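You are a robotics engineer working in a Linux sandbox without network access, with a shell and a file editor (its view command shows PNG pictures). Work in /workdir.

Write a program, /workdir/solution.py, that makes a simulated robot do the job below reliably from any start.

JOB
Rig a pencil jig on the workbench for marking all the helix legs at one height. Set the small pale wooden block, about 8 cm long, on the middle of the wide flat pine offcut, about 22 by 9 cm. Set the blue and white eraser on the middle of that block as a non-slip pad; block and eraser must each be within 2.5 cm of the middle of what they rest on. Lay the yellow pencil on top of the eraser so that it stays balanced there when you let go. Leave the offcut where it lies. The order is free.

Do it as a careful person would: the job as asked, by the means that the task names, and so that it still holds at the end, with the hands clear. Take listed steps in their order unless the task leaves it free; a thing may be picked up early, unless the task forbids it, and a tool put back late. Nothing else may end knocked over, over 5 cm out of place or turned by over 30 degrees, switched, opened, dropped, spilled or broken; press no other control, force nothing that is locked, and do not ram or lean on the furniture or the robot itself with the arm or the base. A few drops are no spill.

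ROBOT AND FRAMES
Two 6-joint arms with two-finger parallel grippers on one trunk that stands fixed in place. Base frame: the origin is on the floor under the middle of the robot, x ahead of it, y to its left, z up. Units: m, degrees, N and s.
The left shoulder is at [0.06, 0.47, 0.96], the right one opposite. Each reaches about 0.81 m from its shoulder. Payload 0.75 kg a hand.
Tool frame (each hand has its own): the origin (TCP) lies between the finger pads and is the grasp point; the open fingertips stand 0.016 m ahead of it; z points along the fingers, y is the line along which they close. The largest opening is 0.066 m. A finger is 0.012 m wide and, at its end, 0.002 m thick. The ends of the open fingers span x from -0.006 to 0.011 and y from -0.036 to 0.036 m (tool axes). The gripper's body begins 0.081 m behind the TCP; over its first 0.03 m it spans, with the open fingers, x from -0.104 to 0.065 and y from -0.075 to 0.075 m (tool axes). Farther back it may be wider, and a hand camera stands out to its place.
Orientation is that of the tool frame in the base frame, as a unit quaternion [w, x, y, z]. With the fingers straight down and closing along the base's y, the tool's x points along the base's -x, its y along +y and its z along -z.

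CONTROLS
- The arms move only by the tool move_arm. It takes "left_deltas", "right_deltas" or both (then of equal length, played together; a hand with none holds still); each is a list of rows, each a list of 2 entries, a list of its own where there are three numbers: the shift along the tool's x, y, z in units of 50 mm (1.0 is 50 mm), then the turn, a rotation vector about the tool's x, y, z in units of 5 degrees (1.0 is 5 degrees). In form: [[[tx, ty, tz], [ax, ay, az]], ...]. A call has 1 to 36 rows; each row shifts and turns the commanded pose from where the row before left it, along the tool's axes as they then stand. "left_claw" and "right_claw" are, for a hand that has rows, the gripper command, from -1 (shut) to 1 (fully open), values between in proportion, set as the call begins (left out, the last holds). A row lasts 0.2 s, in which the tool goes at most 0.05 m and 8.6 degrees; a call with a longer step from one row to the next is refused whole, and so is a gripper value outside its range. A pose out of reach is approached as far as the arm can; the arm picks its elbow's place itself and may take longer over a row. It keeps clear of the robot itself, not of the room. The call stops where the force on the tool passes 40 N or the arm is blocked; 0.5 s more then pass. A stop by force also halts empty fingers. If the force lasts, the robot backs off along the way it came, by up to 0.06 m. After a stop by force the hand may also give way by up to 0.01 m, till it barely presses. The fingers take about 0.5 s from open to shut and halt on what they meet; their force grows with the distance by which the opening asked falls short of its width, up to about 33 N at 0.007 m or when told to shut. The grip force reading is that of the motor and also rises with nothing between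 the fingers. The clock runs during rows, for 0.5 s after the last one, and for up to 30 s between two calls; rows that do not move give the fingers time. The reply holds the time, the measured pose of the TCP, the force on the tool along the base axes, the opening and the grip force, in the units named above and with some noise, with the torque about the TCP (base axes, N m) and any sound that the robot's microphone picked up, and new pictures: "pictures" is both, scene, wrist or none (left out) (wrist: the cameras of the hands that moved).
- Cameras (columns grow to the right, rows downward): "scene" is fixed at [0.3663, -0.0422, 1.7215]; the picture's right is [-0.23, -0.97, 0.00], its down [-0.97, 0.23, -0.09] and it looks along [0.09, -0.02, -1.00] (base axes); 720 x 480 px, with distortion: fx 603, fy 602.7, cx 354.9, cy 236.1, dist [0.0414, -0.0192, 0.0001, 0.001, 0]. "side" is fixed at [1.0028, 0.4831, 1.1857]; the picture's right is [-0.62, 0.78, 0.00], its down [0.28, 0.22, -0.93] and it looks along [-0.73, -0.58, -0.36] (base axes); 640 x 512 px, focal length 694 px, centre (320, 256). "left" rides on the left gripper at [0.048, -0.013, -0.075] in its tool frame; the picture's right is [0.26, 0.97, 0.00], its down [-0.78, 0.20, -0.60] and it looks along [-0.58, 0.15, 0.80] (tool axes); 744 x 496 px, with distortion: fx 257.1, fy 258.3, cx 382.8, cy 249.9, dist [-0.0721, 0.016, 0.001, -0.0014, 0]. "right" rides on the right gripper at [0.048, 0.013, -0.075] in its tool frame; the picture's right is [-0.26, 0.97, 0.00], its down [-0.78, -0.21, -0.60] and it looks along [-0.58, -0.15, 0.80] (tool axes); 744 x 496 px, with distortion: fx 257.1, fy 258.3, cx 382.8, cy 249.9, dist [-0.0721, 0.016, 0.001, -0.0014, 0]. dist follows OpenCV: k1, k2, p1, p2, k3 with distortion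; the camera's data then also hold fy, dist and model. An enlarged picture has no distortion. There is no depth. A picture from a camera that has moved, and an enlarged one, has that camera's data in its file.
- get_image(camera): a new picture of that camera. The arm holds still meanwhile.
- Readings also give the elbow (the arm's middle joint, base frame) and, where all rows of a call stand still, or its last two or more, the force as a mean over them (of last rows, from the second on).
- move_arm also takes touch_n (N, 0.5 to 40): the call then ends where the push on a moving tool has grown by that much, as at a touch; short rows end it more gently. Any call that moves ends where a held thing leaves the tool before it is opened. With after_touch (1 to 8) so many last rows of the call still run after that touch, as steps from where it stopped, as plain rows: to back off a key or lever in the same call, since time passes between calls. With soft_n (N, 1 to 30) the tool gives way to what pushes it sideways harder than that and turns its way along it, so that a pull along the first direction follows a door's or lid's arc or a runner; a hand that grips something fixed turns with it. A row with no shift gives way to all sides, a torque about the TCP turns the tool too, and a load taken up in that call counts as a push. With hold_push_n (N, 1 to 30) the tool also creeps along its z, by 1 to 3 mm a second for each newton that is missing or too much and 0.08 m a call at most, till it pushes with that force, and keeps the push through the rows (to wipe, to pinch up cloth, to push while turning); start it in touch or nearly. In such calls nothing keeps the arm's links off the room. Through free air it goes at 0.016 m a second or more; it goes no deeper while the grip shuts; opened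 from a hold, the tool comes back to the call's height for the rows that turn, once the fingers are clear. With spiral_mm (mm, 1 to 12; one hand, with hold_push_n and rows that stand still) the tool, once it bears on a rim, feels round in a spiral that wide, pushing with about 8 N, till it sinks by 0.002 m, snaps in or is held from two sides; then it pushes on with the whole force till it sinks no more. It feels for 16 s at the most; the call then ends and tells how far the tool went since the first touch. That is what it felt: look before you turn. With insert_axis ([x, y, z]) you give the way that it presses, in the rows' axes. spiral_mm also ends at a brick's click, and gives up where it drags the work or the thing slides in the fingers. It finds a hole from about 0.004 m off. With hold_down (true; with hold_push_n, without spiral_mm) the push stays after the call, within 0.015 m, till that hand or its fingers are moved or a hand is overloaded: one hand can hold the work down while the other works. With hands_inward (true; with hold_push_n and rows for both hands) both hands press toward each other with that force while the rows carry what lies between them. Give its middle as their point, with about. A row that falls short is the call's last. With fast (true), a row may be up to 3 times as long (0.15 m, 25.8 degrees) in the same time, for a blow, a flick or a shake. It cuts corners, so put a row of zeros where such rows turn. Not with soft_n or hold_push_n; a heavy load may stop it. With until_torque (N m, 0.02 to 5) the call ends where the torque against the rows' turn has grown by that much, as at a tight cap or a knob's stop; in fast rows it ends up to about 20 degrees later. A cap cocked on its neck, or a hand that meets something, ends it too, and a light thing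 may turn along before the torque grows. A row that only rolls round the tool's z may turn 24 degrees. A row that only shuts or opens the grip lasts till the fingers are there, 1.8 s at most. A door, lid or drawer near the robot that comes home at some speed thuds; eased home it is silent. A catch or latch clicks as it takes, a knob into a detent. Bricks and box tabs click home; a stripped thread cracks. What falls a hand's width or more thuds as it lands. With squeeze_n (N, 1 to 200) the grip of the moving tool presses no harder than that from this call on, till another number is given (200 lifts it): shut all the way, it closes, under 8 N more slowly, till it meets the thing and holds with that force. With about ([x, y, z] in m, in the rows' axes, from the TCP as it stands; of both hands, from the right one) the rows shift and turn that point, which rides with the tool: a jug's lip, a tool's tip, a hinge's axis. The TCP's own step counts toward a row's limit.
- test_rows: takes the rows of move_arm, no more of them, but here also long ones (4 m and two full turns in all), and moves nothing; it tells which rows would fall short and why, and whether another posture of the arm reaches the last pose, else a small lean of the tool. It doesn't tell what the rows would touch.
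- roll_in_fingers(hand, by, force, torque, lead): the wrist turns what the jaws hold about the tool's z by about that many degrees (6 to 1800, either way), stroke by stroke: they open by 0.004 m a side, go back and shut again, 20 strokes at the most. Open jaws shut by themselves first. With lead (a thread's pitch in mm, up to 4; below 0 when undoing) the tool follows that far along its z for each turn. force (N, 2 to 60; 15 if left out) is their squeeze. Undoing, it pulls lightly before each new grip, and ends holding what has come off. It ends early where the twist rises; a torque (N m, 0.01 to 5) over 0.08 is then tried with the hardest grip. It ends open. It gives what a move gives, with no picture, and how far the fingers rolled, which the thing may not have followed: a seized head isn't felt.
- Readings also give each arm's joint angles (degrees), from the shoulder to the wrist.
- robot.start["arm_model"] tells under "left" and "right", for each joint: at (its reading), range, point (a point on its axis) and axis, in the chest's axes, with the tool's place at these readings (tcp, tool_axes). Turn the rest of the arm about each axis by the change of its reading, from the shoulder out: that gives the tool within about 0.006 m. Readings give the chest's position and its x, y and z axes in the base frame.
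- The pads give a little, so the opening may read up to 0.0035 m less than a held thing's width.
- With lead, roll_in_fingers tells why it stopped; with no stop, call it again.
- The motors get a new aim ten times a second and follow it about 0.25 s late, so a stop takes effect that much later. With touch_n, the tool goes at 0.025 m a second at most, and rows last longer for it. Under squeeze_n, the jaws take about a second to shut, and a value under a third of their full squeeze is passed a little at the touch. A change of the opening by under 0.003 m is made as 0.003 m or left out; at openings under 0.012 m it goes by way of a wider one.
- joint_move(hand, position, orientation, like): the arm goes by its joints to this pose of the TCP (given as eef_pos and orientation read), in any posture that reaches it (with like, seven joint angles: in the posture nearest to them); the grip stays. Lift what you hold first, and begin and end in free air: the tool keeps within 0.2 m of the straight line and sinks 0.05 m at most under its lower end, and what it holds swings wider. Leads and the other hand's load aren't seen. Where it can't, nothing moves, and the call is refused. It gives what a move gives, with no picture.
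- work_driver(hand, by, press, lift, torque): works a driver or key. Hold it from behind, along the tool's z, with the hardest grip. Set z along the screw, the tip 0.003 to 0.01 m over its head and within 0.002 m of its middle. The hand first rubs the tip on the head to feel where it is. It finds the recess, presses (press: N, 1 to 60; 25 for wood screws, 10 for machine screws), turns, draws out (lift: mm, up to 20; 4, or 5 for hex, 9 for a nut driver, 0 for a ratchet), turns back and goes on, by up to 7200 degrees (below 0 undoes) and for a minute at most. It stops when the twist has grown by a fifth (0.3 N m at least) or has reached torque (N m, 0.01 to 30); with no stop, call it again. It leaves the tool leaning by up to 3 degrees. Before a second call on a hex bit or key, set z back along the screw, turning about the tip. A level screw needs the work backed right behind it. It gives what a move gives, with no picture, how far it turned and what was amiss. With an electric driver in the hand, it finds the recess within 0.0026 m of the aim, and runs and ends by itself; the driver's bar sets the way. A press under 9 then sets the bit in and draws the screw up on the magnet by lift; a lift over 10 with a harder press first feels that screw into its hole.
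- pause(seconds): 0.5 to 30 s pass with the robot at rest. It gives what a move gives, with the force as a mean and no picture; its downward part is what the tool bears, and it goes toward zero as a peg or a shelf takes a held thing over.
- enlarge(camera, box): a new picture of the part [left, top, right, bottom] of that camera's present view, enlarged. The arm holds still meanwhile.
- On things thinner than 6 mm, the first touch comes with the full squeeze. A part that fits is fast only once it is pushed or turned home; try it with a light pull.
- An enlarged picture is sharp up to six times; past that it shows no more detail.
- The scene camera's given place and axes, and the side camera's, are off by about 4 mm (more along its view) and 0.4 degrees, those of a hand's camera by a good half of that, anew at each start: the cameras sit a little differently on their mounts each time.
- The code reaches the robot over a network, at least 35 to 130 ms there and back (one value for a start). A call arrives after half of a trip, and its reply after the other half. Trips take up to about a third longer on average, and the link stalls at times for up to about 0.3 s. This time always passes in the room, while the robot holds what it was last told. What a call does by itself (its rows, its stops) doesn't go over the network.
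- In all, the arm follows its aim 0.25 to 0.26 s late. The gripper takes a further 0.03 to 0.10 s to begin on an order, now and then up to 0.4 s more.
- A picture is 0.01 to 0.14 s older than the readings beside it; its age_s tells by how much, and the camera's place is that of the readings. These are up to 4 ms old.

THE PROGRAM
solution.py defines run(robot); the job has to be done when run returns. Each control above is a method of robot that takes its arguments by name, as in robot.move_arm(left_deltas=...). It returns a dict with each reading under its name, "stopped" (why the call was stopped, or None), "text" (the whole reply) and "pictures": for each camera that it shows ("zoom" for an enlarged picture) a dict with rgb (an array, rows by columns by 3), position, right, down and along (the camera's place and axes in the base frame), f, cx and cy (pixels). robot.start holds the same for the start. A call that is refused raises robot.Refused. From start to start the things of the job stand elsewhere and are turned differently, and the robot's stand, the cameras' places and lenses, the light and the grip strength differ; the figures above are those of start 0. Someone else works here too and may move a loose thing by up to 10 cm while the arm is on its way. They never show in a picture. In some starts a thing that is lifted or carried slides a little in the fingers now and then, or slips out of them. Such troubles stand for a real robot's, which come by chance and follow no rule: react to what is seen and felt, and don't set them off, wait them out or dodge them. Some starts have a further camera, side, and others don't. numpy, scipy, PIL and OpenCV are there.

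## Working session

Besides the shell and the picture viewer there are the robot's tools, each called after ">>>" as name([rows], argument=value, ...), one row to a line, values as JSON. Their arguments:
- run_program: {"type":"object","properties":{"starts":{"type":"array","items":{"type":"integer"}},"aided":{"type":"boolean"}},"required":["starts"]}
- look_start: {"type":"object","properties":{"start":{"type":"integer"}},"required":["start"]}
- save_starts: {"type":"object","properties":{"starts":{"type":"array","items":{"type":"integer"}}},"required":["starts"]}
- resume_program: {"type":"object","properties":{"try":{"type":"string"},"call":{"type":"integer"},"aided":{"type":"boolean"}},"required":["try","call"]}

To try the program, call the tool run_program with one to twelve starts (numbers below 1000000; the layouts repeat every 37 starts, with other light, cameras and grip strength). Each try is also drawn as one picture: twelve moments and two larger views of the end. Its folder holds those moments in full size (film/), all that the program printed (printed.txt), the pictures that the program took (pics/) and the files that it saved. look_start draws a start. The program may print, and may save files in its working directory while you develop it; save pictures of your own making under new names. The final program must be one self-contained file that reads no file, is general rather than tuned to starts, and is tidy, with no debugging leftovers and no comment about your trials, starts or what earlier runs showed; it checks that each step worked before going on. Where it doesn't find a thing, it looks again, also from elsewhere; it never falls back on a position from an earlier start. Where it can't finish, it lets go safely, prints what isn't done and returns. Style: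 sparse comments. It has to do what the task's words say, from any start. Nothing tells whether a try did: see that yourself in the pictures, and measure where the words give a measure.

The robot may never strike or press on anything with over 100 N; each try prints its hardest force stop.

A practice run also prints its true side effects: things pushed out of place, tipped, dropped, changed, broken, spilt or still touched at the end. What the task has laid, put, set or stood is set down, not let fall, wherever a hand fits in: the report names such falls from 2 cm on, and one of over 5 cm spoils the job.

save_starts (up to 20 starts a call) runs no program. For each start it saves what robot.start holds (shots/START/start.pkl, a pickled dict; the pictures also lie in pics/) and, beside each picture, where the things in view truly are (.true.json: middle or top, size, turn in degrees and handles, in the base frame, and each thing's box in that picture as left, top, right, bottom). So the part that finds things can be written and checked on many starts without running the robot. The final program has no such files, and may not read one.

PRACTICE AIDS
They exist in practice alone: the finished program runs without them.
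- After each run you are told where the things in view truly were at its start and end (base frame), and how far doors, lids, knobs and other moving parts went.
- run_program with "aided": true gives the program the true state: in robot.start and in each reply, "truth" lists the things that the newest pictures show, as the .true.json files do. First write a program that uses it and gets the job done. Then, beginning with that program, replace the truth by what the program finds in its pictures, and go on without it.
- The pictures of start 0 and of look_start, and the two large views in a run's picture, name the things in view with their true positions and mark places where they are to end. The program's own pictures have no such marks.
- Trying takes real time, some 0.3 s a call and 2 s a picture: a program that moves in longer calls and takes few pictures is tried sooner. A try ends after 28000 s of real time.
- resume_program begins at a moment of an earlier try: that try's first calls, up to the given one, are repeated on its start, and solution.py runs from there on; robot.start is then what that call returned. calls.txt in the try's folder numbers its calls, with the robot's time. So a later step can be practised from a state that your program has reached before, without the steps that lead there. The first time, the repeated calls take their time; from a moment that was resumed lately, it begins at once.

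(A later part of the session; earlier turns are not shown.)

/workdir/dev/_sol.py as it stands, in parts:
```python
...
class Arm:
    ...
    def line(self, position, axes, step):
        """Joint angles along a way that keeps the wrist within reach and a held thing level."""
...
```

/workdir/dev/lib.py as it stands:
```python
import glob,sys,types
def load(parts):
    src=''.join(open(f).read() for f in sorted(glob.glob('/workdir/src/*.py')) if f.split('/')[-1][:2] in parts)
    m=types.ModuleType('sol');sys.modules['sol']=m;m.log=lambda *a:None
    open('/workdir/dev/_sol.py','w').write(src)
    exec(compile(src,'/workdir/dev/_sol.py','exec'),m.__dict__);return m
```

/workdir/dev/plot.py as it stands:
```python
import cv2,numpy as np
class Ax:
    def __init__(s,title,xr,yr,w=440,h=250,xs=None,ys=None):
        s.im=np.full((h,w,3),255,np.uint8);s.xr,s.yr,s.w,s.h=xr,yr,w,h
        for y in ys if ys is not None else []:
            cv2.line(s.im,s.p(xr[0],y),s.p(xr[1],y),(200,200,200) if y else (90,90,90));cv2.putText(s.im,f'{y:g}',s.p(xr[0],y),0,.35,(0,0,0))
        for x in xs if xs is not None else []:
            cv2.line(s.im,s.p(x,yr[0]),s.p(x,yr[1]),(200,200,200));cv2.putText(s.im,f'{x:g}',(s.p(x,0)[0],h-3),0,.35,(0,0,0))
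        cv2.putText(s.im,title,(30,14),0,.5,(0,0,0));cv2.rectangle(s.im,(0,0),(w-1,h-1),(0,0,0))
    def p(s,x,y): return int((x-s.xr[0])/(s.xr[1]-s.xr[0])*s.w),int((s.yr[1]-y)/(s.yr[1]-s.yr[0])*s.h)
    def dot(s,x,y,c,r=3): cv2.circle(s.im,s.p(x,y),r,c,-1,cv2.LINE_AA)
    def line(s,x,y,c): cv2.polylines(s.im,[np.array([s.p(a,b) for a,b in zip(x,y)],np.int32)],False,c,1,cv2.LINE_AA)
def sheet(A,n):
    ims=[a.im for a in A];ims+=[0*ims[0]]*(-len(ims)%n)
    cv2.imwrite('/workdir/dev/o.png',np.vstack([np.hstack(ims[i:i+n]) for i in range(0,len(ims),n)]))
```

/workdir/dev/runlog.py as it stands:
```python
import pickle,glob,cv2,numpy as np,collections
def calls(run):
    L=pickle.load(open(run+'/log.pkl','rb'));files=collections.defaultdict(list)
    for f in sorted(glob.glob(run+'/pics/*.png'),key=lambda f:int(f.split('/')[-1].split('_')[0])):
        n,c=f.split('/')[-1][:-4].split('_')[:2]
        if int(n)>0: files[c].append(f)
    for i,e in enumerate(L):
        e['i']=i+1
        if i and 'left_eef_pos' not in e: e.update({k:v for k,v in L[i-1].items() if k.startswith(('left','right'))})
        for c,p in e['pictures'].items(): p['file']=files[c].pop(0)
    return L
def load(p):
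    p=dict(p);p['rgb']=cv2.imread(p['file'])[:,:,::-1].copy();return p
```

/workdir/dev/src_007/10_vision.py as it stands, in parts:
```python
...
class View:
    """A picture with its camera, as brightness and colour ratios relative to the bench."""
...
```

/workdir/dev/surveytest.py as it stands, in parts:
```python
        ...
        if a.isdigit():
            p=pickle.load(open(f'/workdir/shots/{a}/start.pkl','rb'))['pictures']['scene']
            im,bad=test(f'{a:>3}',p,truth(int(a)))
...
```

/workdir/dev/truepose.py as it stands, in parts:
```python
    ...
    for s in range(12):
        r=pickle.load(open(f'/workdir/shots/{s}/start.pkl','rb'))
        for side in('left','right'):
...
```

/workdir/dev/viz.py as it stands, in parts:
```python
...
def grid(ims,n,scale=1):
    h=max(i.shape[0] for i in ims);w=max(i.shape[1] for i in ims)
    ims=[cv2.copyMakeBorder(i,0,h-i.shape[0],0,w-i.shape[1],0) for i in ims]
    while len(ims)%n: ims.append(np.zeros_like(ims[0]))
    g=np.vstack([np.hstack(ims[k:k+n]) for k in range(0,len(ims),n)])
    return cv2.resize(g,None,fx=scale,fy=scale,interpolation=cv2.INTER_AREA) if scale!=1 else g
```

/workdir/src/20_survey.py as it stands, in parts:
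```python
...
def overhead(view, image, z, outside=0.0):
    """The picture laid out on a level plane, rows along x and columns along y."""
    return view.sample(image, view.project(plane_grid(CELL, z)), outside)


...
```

>>> run_program(starts=[13,14,15,16,17,18,19,20,21,22,6,7], aided=true)

```text
start 13: the program ran to its end; ended at 491 s after 319 calls; force stops 0; side effects: none; picture: runs/008_start13/film.png
truly, at the start (base frame, m): riser block middle [0.614, -0.075, 0.819], turned 0.0 degrees; pine offcut middle [0.538, 0.072, 0.809], turned 130.0 degrees; eraser middle [0.625, -0.124, 0.806], turned 0.0 degrees; pencil middle [0.598, 0.314, 0.803], turned 5.0 degrees
truly, at the end (base frame, m): riser block middle [0.539, 0.068, 0.838], turned 36.0 degrees; pine offcut middle [0.538, 0.072, 0.809], turned 130.0 degrees; eraser middle [0.537, 0.068, 0.863], turned 29.0 degrees; pencil middle [0.598, 0.314, 0.803], turned 5.0 degrees
truly, parts that move: second batten screw turns from 0 (shut) to 1800 (open) degrees: 1440 at the start, 1440 to 1440 on the way, 1440 at the end; second screw shank slides from 0 (shut) to 14 (open) mm: 11.2 at the start, 11.2 to 11.2 on the way, 11.2 at the end; third screw shank slides from 0 (shut) to 14 (open) mm: 11.2 at the start, 11.2 to 11.2 on the way, 11.2 at the end; first batten screw turns from 0 (shut) to 1800 (open) degrees: -0 at the start, -0 to -0 on the way, -0 at the end
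Trouble: the block isn't where it was.
Trouble: can't see the offcut.
Trouble: can't see the offcut.
Trouble: can't see the offcut.
Trouble: can't see the offcut and the block.
Trouble: can't see the offcut.
Trouble: can't see the offcut and the block.
Trouble: can't see the offcut.
Trouble: can't see the offcut and the block.
Trouble: can't see the offcut.
Trouble: can't see the offcut.
Trouble: can't see the offcut and the block.
Trouble: can't see the offcut and the block.
Trouble: can't see the offcut and the block.
Trouble: can't see the offcut and the block.
Not done, or not seen to be done: eraser on the block, pencil on the eraser.

start 14: the program ran to its end; ended at 405 s after 276 calls; force stops 0; side effects: none; picture: runs/008_start14/film.png
truly, at the start (base frame, m): riser block middle [0.467, -0.099, 0.819], turned 0.0 degrees; pine offcut middle [0.578, 0.018, 0.809], turned 164.0 degrees; eraser middle [0.644, -0.113, 0.806], turned 0.0 degrees; pencil middle [0.478, 0.224, 0.803], turned 2.0 degrees
truly, at the end (base frame, m): riser block middle [0.58, 0.019, 0.838], turned 46.0 degrees; pine offcut middle [0.578, 0.018, 0.809], turned 164.0 degrees; eraser middle [0.582, 0.022, 0.863], turned 45.0 degrees; pencil middle [0.579, 0.018, 0.872], turned -134.0 degrees
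truly, parts that move: first batten screw turns from 0 (shut) to 1800 (open) degrees: -0 at the start, -0 to -0 on the way, -0 at the end; second screw shank slides from 0 (shut) to 14 (open) mm: 11.2 at the start, 11.2 to 11.2 on the way, 11.2 at the end
Trouble: the pencil isn't where it was.
Trouble: the pencil isn't where it was.
Trouble: the pencil isn't where it was.
Trouble: the pencil isn't where it was.
Trouble: the pencil isn't where it was.
Trouble: the pencil isn't where it was.
Trouble: the pencil isn't where it was.
Trouble: the pencil isn't where it was.
Trouble: the pencil isn't where it was.
Trouble: the pencil isn't where it was.
Trouble: the pencil isn't where it was.
Trouble: the pencil isn't where it was.
Not done, or not seen to be done: block on the offcut, eraser on the block, pencil on the eraser.

start 15: the program ran to its end; ended at 223 s after 190 calls; force stops 0; side effects: none; picture: runs/008_start15/film.png
truly, at the start (base frame, m): riser block middle [0.612, -0.051, 0.819], turned 0.0 degrees; pine offcut middle [0.535, 0.136, 0.809], turned 4.0 degrees; eraser middle [0.501, 0.054, 0.806], turned 0.0 degrees; pencil middle [0.507, 0.308, 0.803], turned 163.0 degrees; sanding block middle [0.74, -0.72, 0.815], turned 10.0 degrees
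truly, at the end (base frame, m): riser block middle [0.538, 0.133, 0.838], turned 155.0 degrees; pine offcut middle [0.535, 0.136, 0.809], turned 4.0 degrees; eraser middle [0.541, 0.13, 0.863], turned -34.0 degrees; pencil middle [0.538, 0.132, 0.872], turned 139.0 degrees
truly, parts that move: third batten screw turns from 0 (shut) to 1800 (open) degrees: 1440 at the start, 1440 to 1440 on the way, 1440 at the end; third screw shank slides from 0 (shut) to 14 (open) mm: 11.2 at the start, 11.2 to 11.2 on the way, 11.2 at the end; first batten screw turns from 0 (shut) to 1800 (open) degrees: -0 at the start, -0 to -0 on the way, -0 at the end; second screw shank slides from 0 (shut) to 14 (open) mm: 11.2 at the start, 11.2 to 11.2 on the way, 11.2 at the end; fourth batten screw turns from 0 (shut) to 1800 (open) degrees: -0 at the start, -0 to -0 on the way, -0 at the end
The jig is rigged.

start 16: the program ran to its end; ended at 295 s after 216 calls; force stops 0; side effects: none; picture: runs/008_start16/film.png
truly, at the start (base frame, m): riser block middle [0.667, -0.186, 0.819], turned 0.0 degrees; pine offcut middle [0.493, -0.082, 0.809], turned 25.0 degrees; eraser middle [0.423, -0.267, 0.806], turned 0.0 degrees; pencil middle [0.479, 0.061, 0.803], turned -7.0 degrees; square-tip screwdriver middle [0.79, -0.479, 0.814], turned 2.0 degrees
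truly, at the end (base frame, m): riser block middle [0.499, -0.079, 0.838], turned 15.0 degrees; pine offcut middle [0.493, -0.082, 0.809], turned 25.0 degrees; eraser middle [0.504, -0.082, 0.863], turned 15.0 degrees; pencil middle [0.5, -0.084, 0.872], turned 14.0 degrees
truly, parts that move: first batten screw turns from 0 (shut) to 1800 (open) degrees: -0 at the start, -0 to -0 on the way, -0 at the end; second screw shank slides from 0 (shut) to 14 (open) mm: 11.2 at the start, 11.2 to 11.2 on the way, 11.2 at the end
Trouble: the eraser isn't where it was.
[126 162] STOPPED stopped in row 4 (right hand): the held thing left the tool; the commanded pose is now the measured one
Trouble: the pencil isn't in the fingers.
[147 197] STOPPED stopped in row 4 (right hand): the held thing left the tool; the commanded pose is now the measured one
Trouble: the pencil isn't in the fingers.
[168 231] STOPPED stopped in row 4 (right hand): the held thing left the tool; the commanded pose is now the measured one
Trouble: the pencil isn't in the fingers.
The jig is rigged.

start 17: the program ran to its end; ended at 487 s after 341 calls; force stops 0; side effects: eraser on the floor; eraser was dropped, not set down; picture: runs/008_start17/film.png
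truly, at the start (base frame, m): riser block middle [0.517, 0.017, 0.819], turned 0.0 degrees; pine offcut middle [0.606, 0.135, 0.809], turned -164.0 degrees; eraser middle [0.619, -0.141, 0.806], turned 0.0 degrees; pencil middle [0.593, 0.338, 0.803], turned 142.0 degrees
truly, at the end (base frame, m): riser block middle [0.608, 0.135, 0.838], turned -27.0 degrees; pine offcut middle [0.606, 0.135, 0.809], turned -164.0 degrees; eraser middle [0.401, -0.056, 0.006], turned -33.0 degrees; pencil middle [0.593, 0.338, 0.803], turned 142.0 degrees
truly, parts that move: first batten screw turns from 0 (shut) to 1800 (open) degrees: -0 at the start, -0 to -0 on the way, -0 at the end; second batten screw turns from 0 (shut) to 1800 (open) degrees: 1440 at the start, 1440 to 1440 on the way, 1440 at the end
[98 122] TEXT heard: thud
Trouble: can't see the eraser.
Trouble: can't see the eraser.
Trouble: can't see the eraser.
Trouble: can't see the eraser.
Trouble: can't see the eraser.
Trouble: can't see the eraser.
Trouble: can't see the eraser.
Trouble: can't see the eraser.
Trouble: can't see the eraser.
Trouble: can't see the eraser.
Trouble: can't see the eraser.
Trouble: can't see the eraser.
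Trouble: can't see the eraser.
Trouble: can't see the eraser.
Trouble: can't see the eraser.
Not done, or not seen to be done: eraser on the block, pencil on the eraser.

start 18: the program ran to its end; ended at 237 s after 198 calls; force stops 0; side effects: none; picture: runs/008_start18/film.png
truly, at the start (base frame, m): riser block middle [0.641, -0.178, 0.819], turned 0.0 degrees; pine offcut middle [0.555, -0.047, 0.809], turned 170.0 degrees; eraser middle [0.637, -0.232, 0.806], turned 0.0 degrees; pencil middle [0.504, 0.155, 0.803], turned 167.0 degrees
truly, at the end (base frame, m): riser block middle [0.568, -0.044, 0.838], turned 37.0 degrees; pine offcut middle [0.555, -0.047, 0.809], turned 170.0 degrees; eraser middle [0.573, -0.045, 0.863], turned 35.0 degrees; pencil middle [0.574, -0.048, 0.872], turned -145.0 degrees
truly, parts that move: first batten screw turns from 0 (shut) to 1800 (open) degrees: -0 at the start, -0 to -0 on the way, -0 at the end
The jig is rigged.

start 19: the program ran to its end; ended at 204 s after 167 calls; force stops 0; side effects: none; picture: runs/008_start19/film.png
truly, at the start (base frame, m): riser block middle [0.651, -0.167, 0.819], turned 0.0 degrees; pine offcut middle [0.533, -0.048, 0.809], turned 8.0 degrees; eraser middle [0.581, -0.313, 0.806], turned 0.0 degrees; pencil middle [0.494, 0.115, 0.803], turned -95.0 degrees
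truly, at the end (base frame, m): riser block middle [0.534, -0.046, 0.838], turned 40.0 degrees; pine offcut middle [0.533, -0.048, 0.809], turned 8.0 degrees; eraser middle [0.532, -0.046, 0.863], turned 46.0 degrees; pencil middle [0.53, -0.044, 0.872], turned -125.0 degrees; tape measure middle [0.74, 0.47, 0.833], turned 70.0 degrees
truly, parts that move: first batten screw turns from 0 (shut) to 1800 (open) degrees: -0 at the start, -0 to -0 on the way, -0 at the end; second screw shank slides from 0 (shut) to 14 (open) mm: 11.2 at the start, 11.2 to 11.2 on the way, 11.2 at the end
[120 142] STOPPED stopped in row 4 (right hand): the held thing left the tool; the commanded pose is now the measured one
Trouble: the fingers didn't shut on the pencil.
The jig is rigged.

start 20: the program ran to its end; ended at 622 s after 462 calls; force stops 2, the hardest at 40 N; side effects: none; picture: runs/008_start20/film.png
truly, at the start (base frame, m): riser block middle [0.451, -0.034, 0.819], turned 0.0 degrees; pine offcut middle [0.579, 0.137, 0.809], turned 6.0 degrees; eraser middle [0.571, -0.14, 0.806], turned 0.0 degrees; pencil middle [0.534, 0.285, 0.803], turned -39.0 degrees
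truly, at the end (base frame, m): riser block middle [0.579, 0.136, 0.838], turned -23.0 degrees; pine offcut middle [0.58, 0.137, 0.809], turned 6.0 degrees; eraser middle [0.583, 0.134, 0.863], turned 157.0 degrees; pencil middle [0.581, 0.135, 0.872], turned -23.0 degrees
truly, parts that move: first batten screw turns from 0 (shut) to 1800 (open) degrees: -0 at the start, -0 to -0 on the way, -0 at the end; second batten screw turns from 0 (shut) to 1800 (open) degrees: 1440 at the start, 1440 to 1440 on the way, 1440 at the end; second screw shank slides from 0 (shut) to 14 (open) mm: 11.2 at the start, 11.2 to 11.2 on the way, 11.2 at the end
Trouble: the eraser isn't where it was.
Trouble: the pencil isn't where it was.
Trouble: the pencil isn't where it was.
Trouble: the pencil isn't where it was.
Trouble: the pencil isn't where it was.
[342 425] STOPPED stopped in row 5 (left hand): the force on the tool passed its limit at 40 N (the readings are from after the stop); the commanded pose is now the measured one
Trouble: the left arm doesn't get to its place.
[366 464] STOPPED stopped in row 4 (left hand): the force on the tool passed its limit at 40 N (the readings are from after the stop); the commanded pose is now the measured one
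Trouble: the left arm doesn't get to its place.
Trouble: the fingers didn't shut on the pencil.
Trouble: the pencil isn't where it was.
Trouble: the pencil isn't where it was.
Trouble: the pencil isn't where it was.
Trouble: the pencil isn't where it was.
Not done, or not seen to be done: block on the offcut, eraser on the block, pencil on the eraser.

start 21: the program ran to its end; ended at 197 s after 159 calls; force stops 0; side effects: none; picture: runs/008_start21/film.png
truly, at the start (base frame, m): riser block middle [0.521, -0.187, 0.819], turned 0.0 degrees; pine offcut middle [0.549, 0.02, 0.809], turned -22.0 degrees; eraser middle [0.683, -0.166, 0.806], turned 0.0 degrees; pencil middle [0.668, 0.219, 0.803], turned 95.0 degrees
truly, at the end (base frame, m): riser block middle [0.556, 0.018, 0.838], turned 43.0 degrees; pine offcut middle [0.549, 0.02, 0.809], turned -22.0 degrees; eraser middle [0.563, 0.013, 0.863], turned 42.0 degrees; pencil middle [0.562, 0.011, 0.872], turned 173.0 degrees
truly, parts that move: third batten screw turns from 0 (shut) to 1800 (open) degrees: 1440 at the start, 1440 to 1440 on the way, 1440 at the end; first batten screw turns from 0 (shut) to 1800 (open) degrees: -0 at the start, -0 to -0 on the way, -0 at the end; spare bar clamp sliding jaw slides from 0 (shut) to 178 (open) mm: 55 at the start, 55 to 55 on the way, 55 at the end; spare bar clamp trigger turns from 0 (shut) to 22 (open) degrees: -0 at the start, -0 to -0 on the way, -0 at the end; spare bar clamp release tab turns from 0 (shut) to 18 (open) degrees: -0 at the start, -0 to -0 on the way, -0 at the end
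Trouble: the eraser isn't where it was.
The jig is rigged.

start 22: the program ran to its end; ended at 342 s after 263 calls; force stops 0; side effects: none; picture: runs/008_start22/film.png
truly, at the start (base frame, m): riser block middle [0.611, -0.058, 0.819], turned 0.0 degrees; pine offcut middle [0.613, 0.05, 0.809], turned 16.0 degrees; eraser middle [0.6, -0.239, 0.806], turned 0.0 degrees; pencil middle [0.604, 0.203, 0.803], turned 14.0 degrees
truly, at the end (base frame, m): riser block middle [0.615, 0.051, 0.838], turned 149.0 degrees; pine offcut middle [0.613, 0.05, 0.809], turned 16.0 degrees; eraser middle [0.617, 0.047, 0.863], turned 142.0 degrees; pencil middle [0.621, 0.047, 0.872], turned -38.0 degrees
Trouble: the eraser isn't where it was.
The jig is rigged.

start 6: the program ran to its end; ended at 247 s after 225 calls; force stops 0; side effects: none; picture: runs/008_start6/film.png
truly, at the start (base frame, m): riser block middle [0.499, 0.108, 0.819], turned 0.0 degrees; pine offcut middle [0.518, 0.217, 0.809], turned 3.0 degrees; eraser middle [0.503, -0.139, 0.806], turned 0.0 degrees; pencil middle [0.474, 0.334, 0.803], turned 0.0 degrees
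truly, at the end (base frame, m): riser block middle [0.522, 0.214, 0.838], turned -16.0 degrees; pine offcut middle [0.518, 0.217, 0.809], turned 3.0 degrees; eraser middle [0.525, 0.21, 0.863], turned 164.0 degrees; pencil middle [0.525, 0.21, 0.872], turned -16.0 degrees
truly, parts that move: first batten screw turns from 0 (shut) to 1800 (open) degrees: -0 at the start, -0 to -0 on the way, -0 at the end
The jig is rigged.

start 7: the program ran to its end; ended at 285 s after 238 calls; force stops 0; side effects: none; picture: runs/008_start7/film.png
truly, at the start (base frame, m): riser block middle [0.522, -0.01, 0.819], turned 0.0 degrees; pine offcut middle [0.519, 0.155, 0.809], turned 11.0 degrees; eraser middle [0.488, -0.079, 0.806], turned 0.0 degrees; pencil middle [0.558, 0.368, 0.803], turned 2.0 degrees
truly, at the end (base frame, m): riser block middle [0.518, 0.156, 0.838], turned 24.0 degrees; pine offcut middle [0.519, 0.155, 0.809], turned 11.0 degrees; eraser middle [0.521, 0.162, 0.863], turned -156.0 degrees; pencil middle [0.525, 0.168, 0.872], turned 25.0 degrees
[78 92] STOPPED stopped in row 6 (right hand): the held thing left the tool; the commanded pose is now the measured one
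Trouble: the eraser isn't in the fingers.
Trouble: the eraser isn't where it was.
The jig is rigged.
```

```bash
cd /workdir; awk -F'[][ ]' '$2>=55 && $2<=102' runs/008_start17/log.txt | grep -v -E "guess|find" | cut -c1-230
```

```text
[55 75]   lower [-2.2  0.6 19.3] [-0.04  1.06  0.01 -1.25 -0.34  1.02] [-14.3, -9.2, 8.5]
[56 76]   lower [-2.1  0.6 19.3] [-0.05  1.25 -0.   -1.4  -0.55  1.2 ] [-17.6, -11.6, 9.9]
[56 76]   contact 3.4
[57 77]   ease -2.2 [-0.06 -1.2   0.21 -0.9  -0.6   0.49] [-3.1, -2.4, -4.8]
[58 77]   ease -1.6 [-0.05 -1.27  0.1  -0.85 -0.22  0.4 ] [15.3, 11.3, -4.5]
[59 78]   ease -1.6 [-0.03 -1.35  0.01 -0.96 -0.09  0.47] [4.2, 3.7, -5.9]
[60 79]   ease -1.4 [-0.07 -1.54  0.23 -1.   -0.45  0.41] [1.0, 1.0, -5.6]
[61 80]   ease -0.9 [-0.04 -1.64  0.21 -0.91 -0.33  0.49] [7.8, 5.4, -5.1]
[62 81]   ease -0.4 [-0.07 -1.72  0.19 -0.78 -0.28  0.36] [-4.6, -3.8, -5.8]
[63 82]   ease 0.1 [-0.02 -1.86  0.34 -1.14 -0.4   0.7 ] [-1.0, -0.5, -6.5]
[64 84]   grip 0.0211 [-0.6  0.8  5. ]
[65 87]   go right err [ 1.1  0.6 -2.9] reach 0.557 lag [ 0.1  -2.67  0.35 -1.05 -0.22  0.41] sag [-0.02 -0.75 -0.01 -0.71 -0.04  0.27] [-1.0, -0.3, -8.5] 0.0211
[66 93]   go right err [ 0.1 -2.5  3.8] reach 0.548 lag [ 0.27 -1.84  0.24 -0.38  0.05 -0.24] sag [ 0.04 -1.4   0.45 -1.   -0.25  0.42] [22.0, 16.4, -3.8] 0.0211
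[67 93] LOOK None rot [-2.  -2.4  3.5] t [-14.8  -1.6  -8.2] off 0.71 blo 0.65 pen 0.53 held [  5.5  -1.4 -11.2] [0.062 0.022 0.012]
[68 96]   go right err [-0.7  0.2  1.7] reach 0.524 lag [ 0.07  0.55  0.43  0.16 -0.28 -0.11] sag [ 0.11 -0.9   0.08 -0.53 -0.12 -0.12] [3.7, 2.0, 4.7] 0.0211
[69 96] LOOK None rot [-1.9 -2.2  3.9] t [-14.6  -0.3  -8.2] off 0.80 blo 0.61 pen nan held [  4.7  -3.  -11.7] [0.062 0.022 0.012]
[70 98]   go right err [-1.7  0.4  0.4] reach 0.523 lag [ 0.05  0.57  0.44  0.1  -0.59  0.11] sag [-0.01 -0.57  0.05  0.01 -0.12 -0.04] [-4.5, -4.2, 4.6] 0.0211
[71 99]   lower [-1.8  0.5 36.5] [ 0.06  0.65  0.49  0.03 -0.77 -0.06] [-2.1, -1.2, 3.8]
[72 100]   lower [-2.1  0.3 34.4] [ 0.03  0.69  0.37  0.04 -0.73  0.03] [-2.7, -1.9, 5.5]
[73 101]   lower [-1.   0.7 33.1] [ 0.01  0.79  0.37  0.07 -0.47 -0.07] [2.4, 3.2, 4.5]
[74 102]   lower [-1.   0.6 31. ] [-0.    0.8   0.31  0.06 -0.42 -0.12] [2.5, 1.0, 5.2]
[75 102]   lower [-1.2  0.3 29.1] [-0.02  0.83  0.31  0.15 -0.54 -0.19] [3.0, 2.4, 5.5]
[76 103]   lower [-1.5  0.1 26.3] [-0.06  0.69  0.42  0.3  -0.68 -0.32] [-0.8, -1.6, 5.0]
[77 104]   lower [-1.5  0.2 24.3] [-0.08  0.76  0.28  0.2  -0.53 -0.29] [0.0, -1.7, 4.1]
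[78 105]   lower [-2.4 -0.5 19.8] [-0.06  0.45  0.3   0.13 -0.72 -0.23] [-13.3, -9.4, 4.1]
[79 106]   lower [-2.6 -0.6 17.1] [-0.11  0.31  0.48  0.3  -0.91 -0.4 ] [-13.4, -10.5, 5.0]
[80 107]   lower [-1.6 -0.  16.9] [-0.11  0.5   0.44  0.21 -0.7  -0.41] [-5.7, -4.3, 5.3]
[81 108]   lower [-2.  -0.1 14.4] [-0.14  0.45  0.46  0.27 -0.8  -0.36] [-9.1, -7.7, 3.7]
[82 108]   lower [-1.3  0.5 13.7] [-0.12  0.56  0.42  0.04 -0.64 -0.16] [1.3, 2.2, 4.3]
[83 109]   lower [-1.7 -0.4  9.8] [-0.1   0.26  0.67  0.27 -1.03 -0.34] [-13.8, -9.4, 4.1]
[84 110]   lower [-0.   1.3  9.8] [-0.13  0.52  0.48 -0.14 -0.34 -0.08] [5.0, 2.3, 3.2]
[85 111]   lower [0.2 1.4 9.3] [-0.12  0.67  0.49 -0.14 -0.45  0.03] [3.7, 3.2, 4.5]
[86 112]   lower [0.2 1.6 9. ] [-0.12  0.91  0.31 -0.31 -0.39  0.26] [3.1, 2.0, 8.0]
[86 112]   contact -15.2
[87 113]   ease -2.3 [-0.16 -0.85  0.14 -0.15 -0.24 -0.03] [3.7, 3.0, -1.9]
[88 113]   ease -2.3 [-0.14 -1.02  0.21 -0.16 -0.33  0.16] [4.5, 4.3, -3.4]
[89 114]   ease -2.1 [-0.14 -1.13  0.21 -0.15 -0.35  0.15] [3.9, 3.6, -3.8]
[90 115]   ease -2.0 [-0.14 -1.27  0.24 -0.14 -0.37  0.13] [1.9, 2.3, -3.8]
[91 116]   ease -1.8 [-0.13 -1.39  0.27 -0.13 -0.4   0.11] [6.6, 4.1, -5.2]
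[92 117]   ease -1.6 [-0.12 -1.42  0.1  -0.21 -0.21  0.03] [5.2, 4.6, -7.2]
[93 118]   ease -1.5 [-0.08 -1.62  0.27 -0.09 -0.55 -0.12] [-3.3, -0.7, -6.2]
[94 118]   ease -1.2 [ 0.03 -1.71  0.19 -0.28 -0.48  0.33] [3.4, 3.7, -6.1]
[95 120]   ease -0.9 [ 0.02 -1.83  0.24 -0.26 -0.53  0.28] [-0.9, 0.9, -7.1]
[96 120]   ease -0.1 [ 0.01 -1.85  0.19 -0.24 -0.56  0.23] [-1.4, -0.3, -7.4]
[96 120]   release [  0.7   1.1 -14. ]
[97 120]   true before release eraser [0.422, -0.05, 0.787] [0.062, 0.022, 0.012]
[98 122] TEXT heard: thud
[99 124]   go right err [ 0.9 -0.1 -2.3] reach 0.522 lag [ 0.12 -2.12  0.17 -0.18 -0.39  0.31] sag [-0.07 -0.55  0.05 -0.03 -0.42  0.12] [4.0, 1.5, -8.0] 0.0381
[100 127]   go right err [-0.5  0.   2.4] reach 0.544 lag [ 0.06 -1.82 -0.16 -0.08 -0.39  0.19] sag [-0.02 -1.    0.27 -0.03 -0.5   0.19] [-0.2, 0.7, -8.8] 0.0381
[101 133]   go right err [-0.4 -0.7  1.9] reach 0.337 lag [ 1.02 -1.17  0.23 -1.73  0.2   1.85] sag [-0.05 -0.82  0.24  0.03 -0.54  0.12] [13.0, -1.1, 1.3] 0.0381
```

View /workdir/runs/008_start17/film.png

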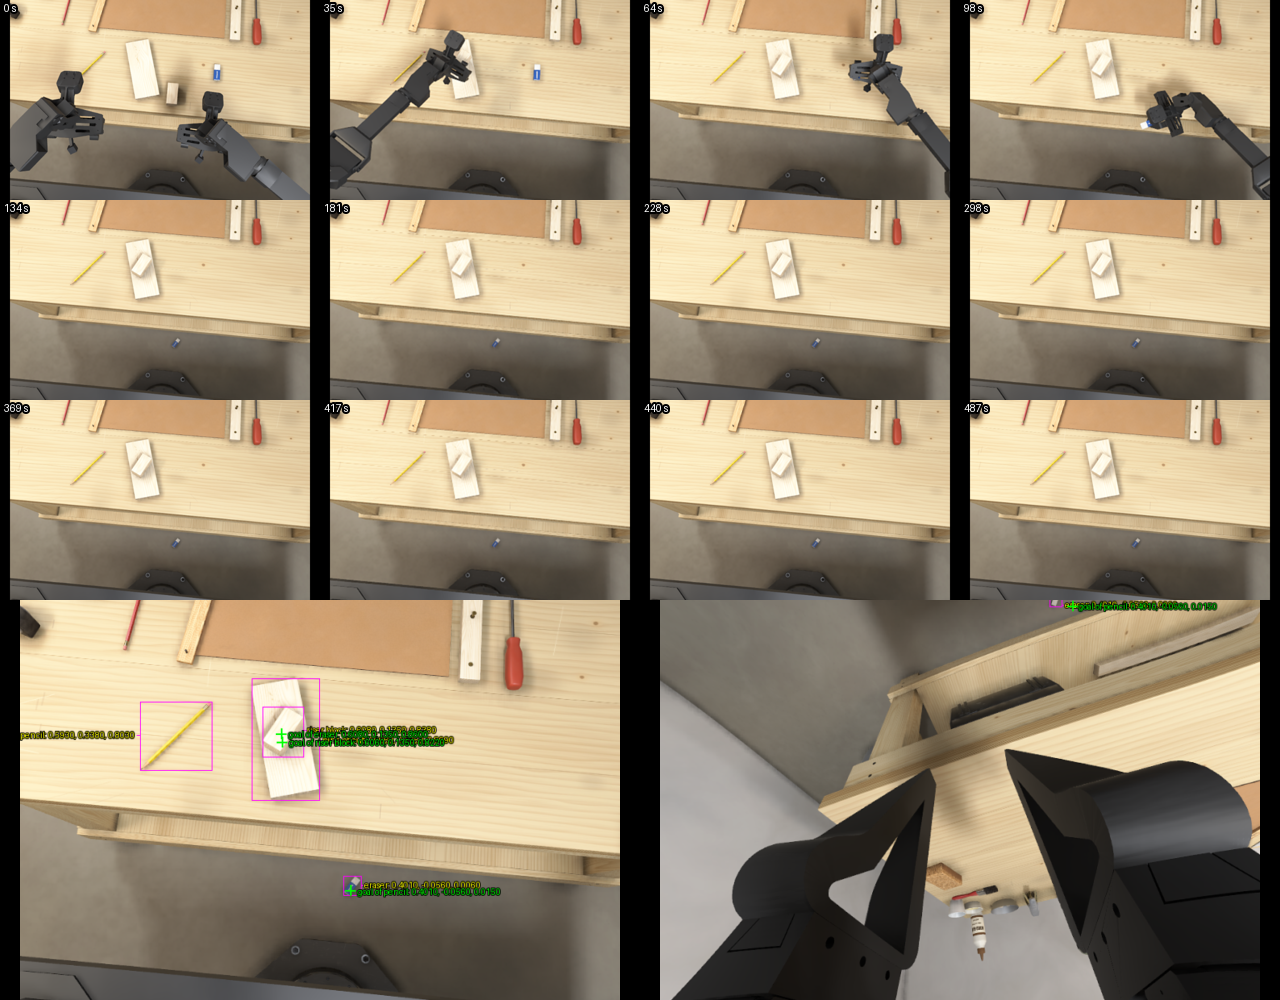

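```bash
cd /workdir/dev; cat truth.py surveytest.py; cat > edgeview.py <<'E'
from lib import load
from truth import *
from viz import grid
import pickle,cv2
S=load(['00','10','20'])
ims=[]
for s in range(37):
    p=pickle.load(open(f'/workdir/shots/{s}/start.pkl','rb'))['pictures']['scene']
    v=S.View(p);im=S.overhead(v,p['rgb'].astype(np.float32),.8)[::-1,::-1,::-1].clip(0,255).astype(np.uint8).copy()
    for x in (.4,.45,.5): cv2.line(im,(0,int((.84-x)/.002)),(20,int((.84-x)/.002)),(0,0,255))
    cv2.putText(im,str(s),(25,20),0,.7,(0,0,255),2);ims.append(im)
cv2.imwrite('o.png',grid(ims,5,.72))
E
python edgeview.py
```

```text
import json,glob,numpy as np
def pick(things):
    th={}
    for t in things:
        n={'pine offcut':'offcut','riser block':'block','eraser':'eraser','pencil':'pencil'}.get(t['name'])
        if n=='pencil' and t['size'][0]<0.17 and t['centre'][0]>0.75: continue
        if n: th[n]=t
    return th
def truth(s):
    th={}
    for f in glob.glob(f'/workdir/shots/{s}/pics/*.true.json'): th.update(pick(json.load(open(f))['things']))
    return th
from lib import load as L_
from runlog import *
from viz import grid,drawbox
from truth import pick,truth
import time,sys,pickle
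S=L_(['00','10','20'])
Q={}
S.log=lambda *a:Q.__setitem__(a[1],a[2]) if 'find' in a[0] else G.append(a[2]) if a[1]=='block' else None
G=[];LAST={};import os;FORGET=os.environ.get('FORGET')
def test(tag,p,th):
    t0=time.time();T=S.find_all(p,{},dict(LAST) if tag[0]=='0' and not FORGET else {});LAST.update(T);out=[];bad=False
    for n in S.SIZES:
        if n not in T: out.append(f'{n[:3]} MISSING{"" if n in th else "(hid)":22s}');bad|=n in th;continue
        t=T[n]
        if n not in th: out.append(f'{n[:3]} q{Q.get(n,0):.2f} no truth            ');continue
        e=(t.centre-th[n]['centre'])*1000;dy=S.wrap(t.yaw-th[n]['yaw'],360 if n=='eraser' else 180)
        b=np.hypot(*e[:2])>17 or abs(e[2])>4 or abs(dy)>4 or t.size[2]!=S.SIZES[n][2];bad|=b
        out.append(f'{n[:3]} q{Q.get(n,0):.2f} {e[0]:4.0f}{e[1]:4.0f}{e[2]:4.0f} {dy:5.1f} {t.rests_on[:3]}{"!" if b else " "}')
    print(tag,'|'.join(out),f'{time.time()-t0:.1f}s',*G);G.clear();Q.clear()
    im=p['rgb'][:,:,::-1].copy()
    for t in T.values(): drawbox(im,p,dict(yaw=t.yaw,size=t.size,centre=t.centre))
    cv2.putText(im,tag,(5,470),0,.8,(0,255,255),2)
    return im,bad
if __name__=='__main__':
    ims=[]
    for a in sys.argv[1:]:
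        if a.isdigit():
            p=pickle.load(open(f'/workdir/shots/{a}/start.pkl','rb'))['pictures']['scene']
            im,bad=test(f'{a:>3}',p,truth(int(a)))
            if bad: ims.append(im)
        else:
            for e in calls('/workdir/runs/'+a):
                if 'scene' in e['pictures']:
                    im,bad=test(f"{a} {e['i']:3d}",load(e['pictures']['scene']),pick(e.get('truth',[])))
                    if bad: ims.append(im)
    if ims: cv2.imwrite('o.png',grid(ims[:9],3,.9))
```

View /workdir/dev/o.png

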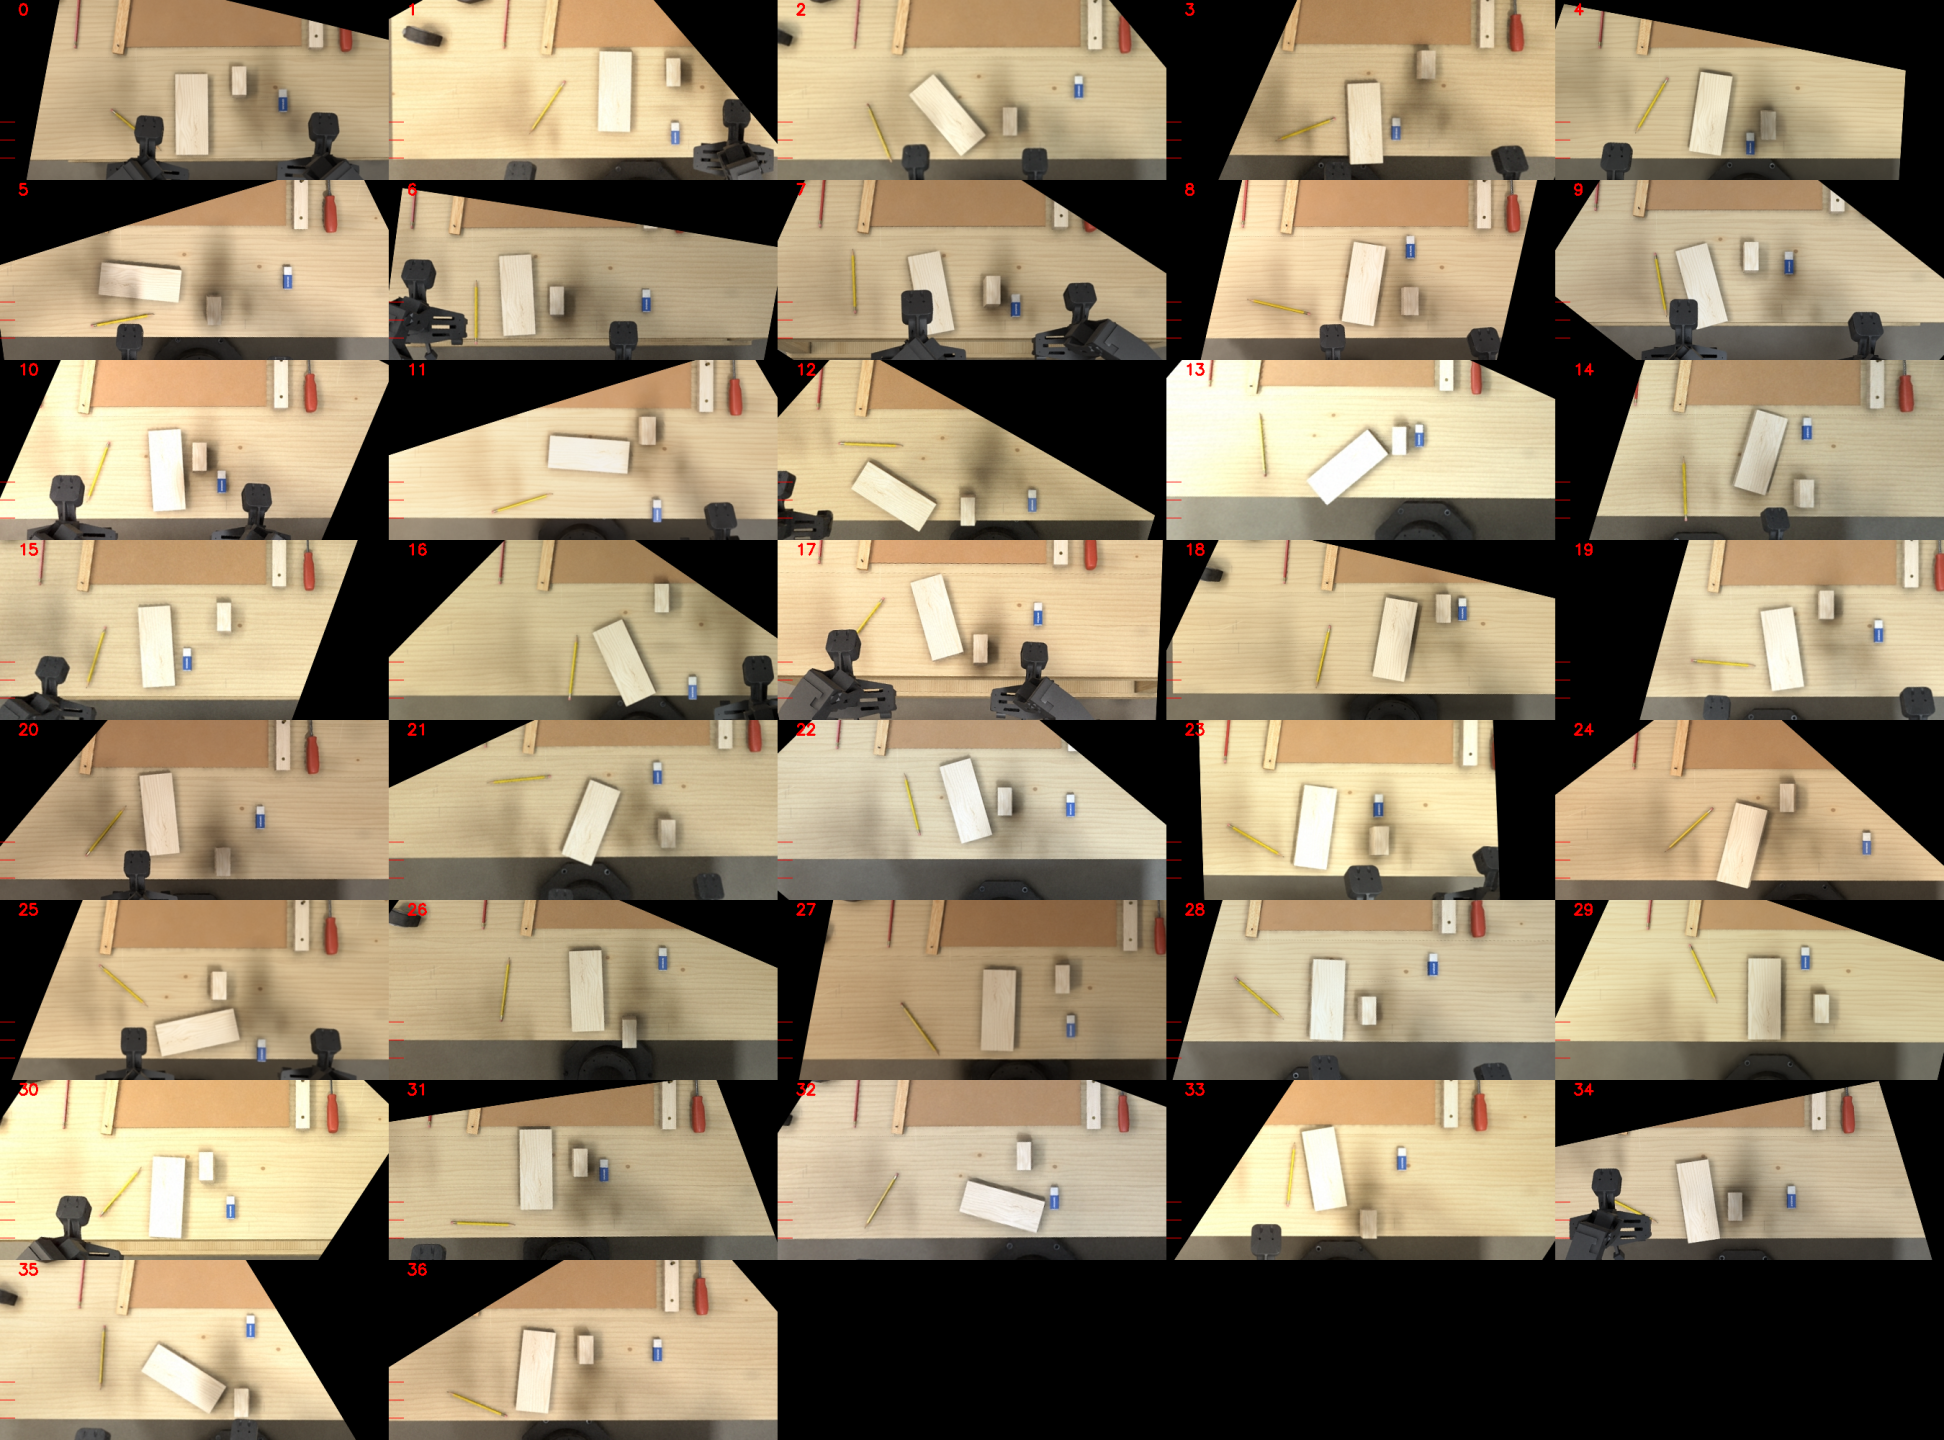

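```bash
cd /workdir/dev; cat > edgeprof.py <<'E'
from lib import load
from plot import *
import pickle,cv2
S=load(['00','10','20'])
A=[]
for s in [0,1,6,7,9,13,17,22,23,27,30,33,10,5,20,34]:
    p=pickle.load(open(f'/workdir/shots/{s}/start.pkl','rb'))['pictures']['scene']
    v=S.View(p);L=S.overhead(v,v.light,.8,np.nan)[:130,100:420]
    d=np.nanmedian(L[3:]-L[:-3],axis=1);x=.34+.002*(np.arange(len(d))+1.5)
    ax=Ax(str(s),(.34,.6),(-.5,.8),xs=[.35,.4,.45,.5,.55],ys=[-.4,-.2,0,.1,.2,.4,.6]);ax.line(x,d,(0,0,255));ax.line(.34+.002*np.arange(130),np.nanmedian(L,axis=1)/2,(255,0,0));A.append(ax)
sheet(A,4)
E
python edgeprof.py 2>/dev/null
```

```text
(no output)
```

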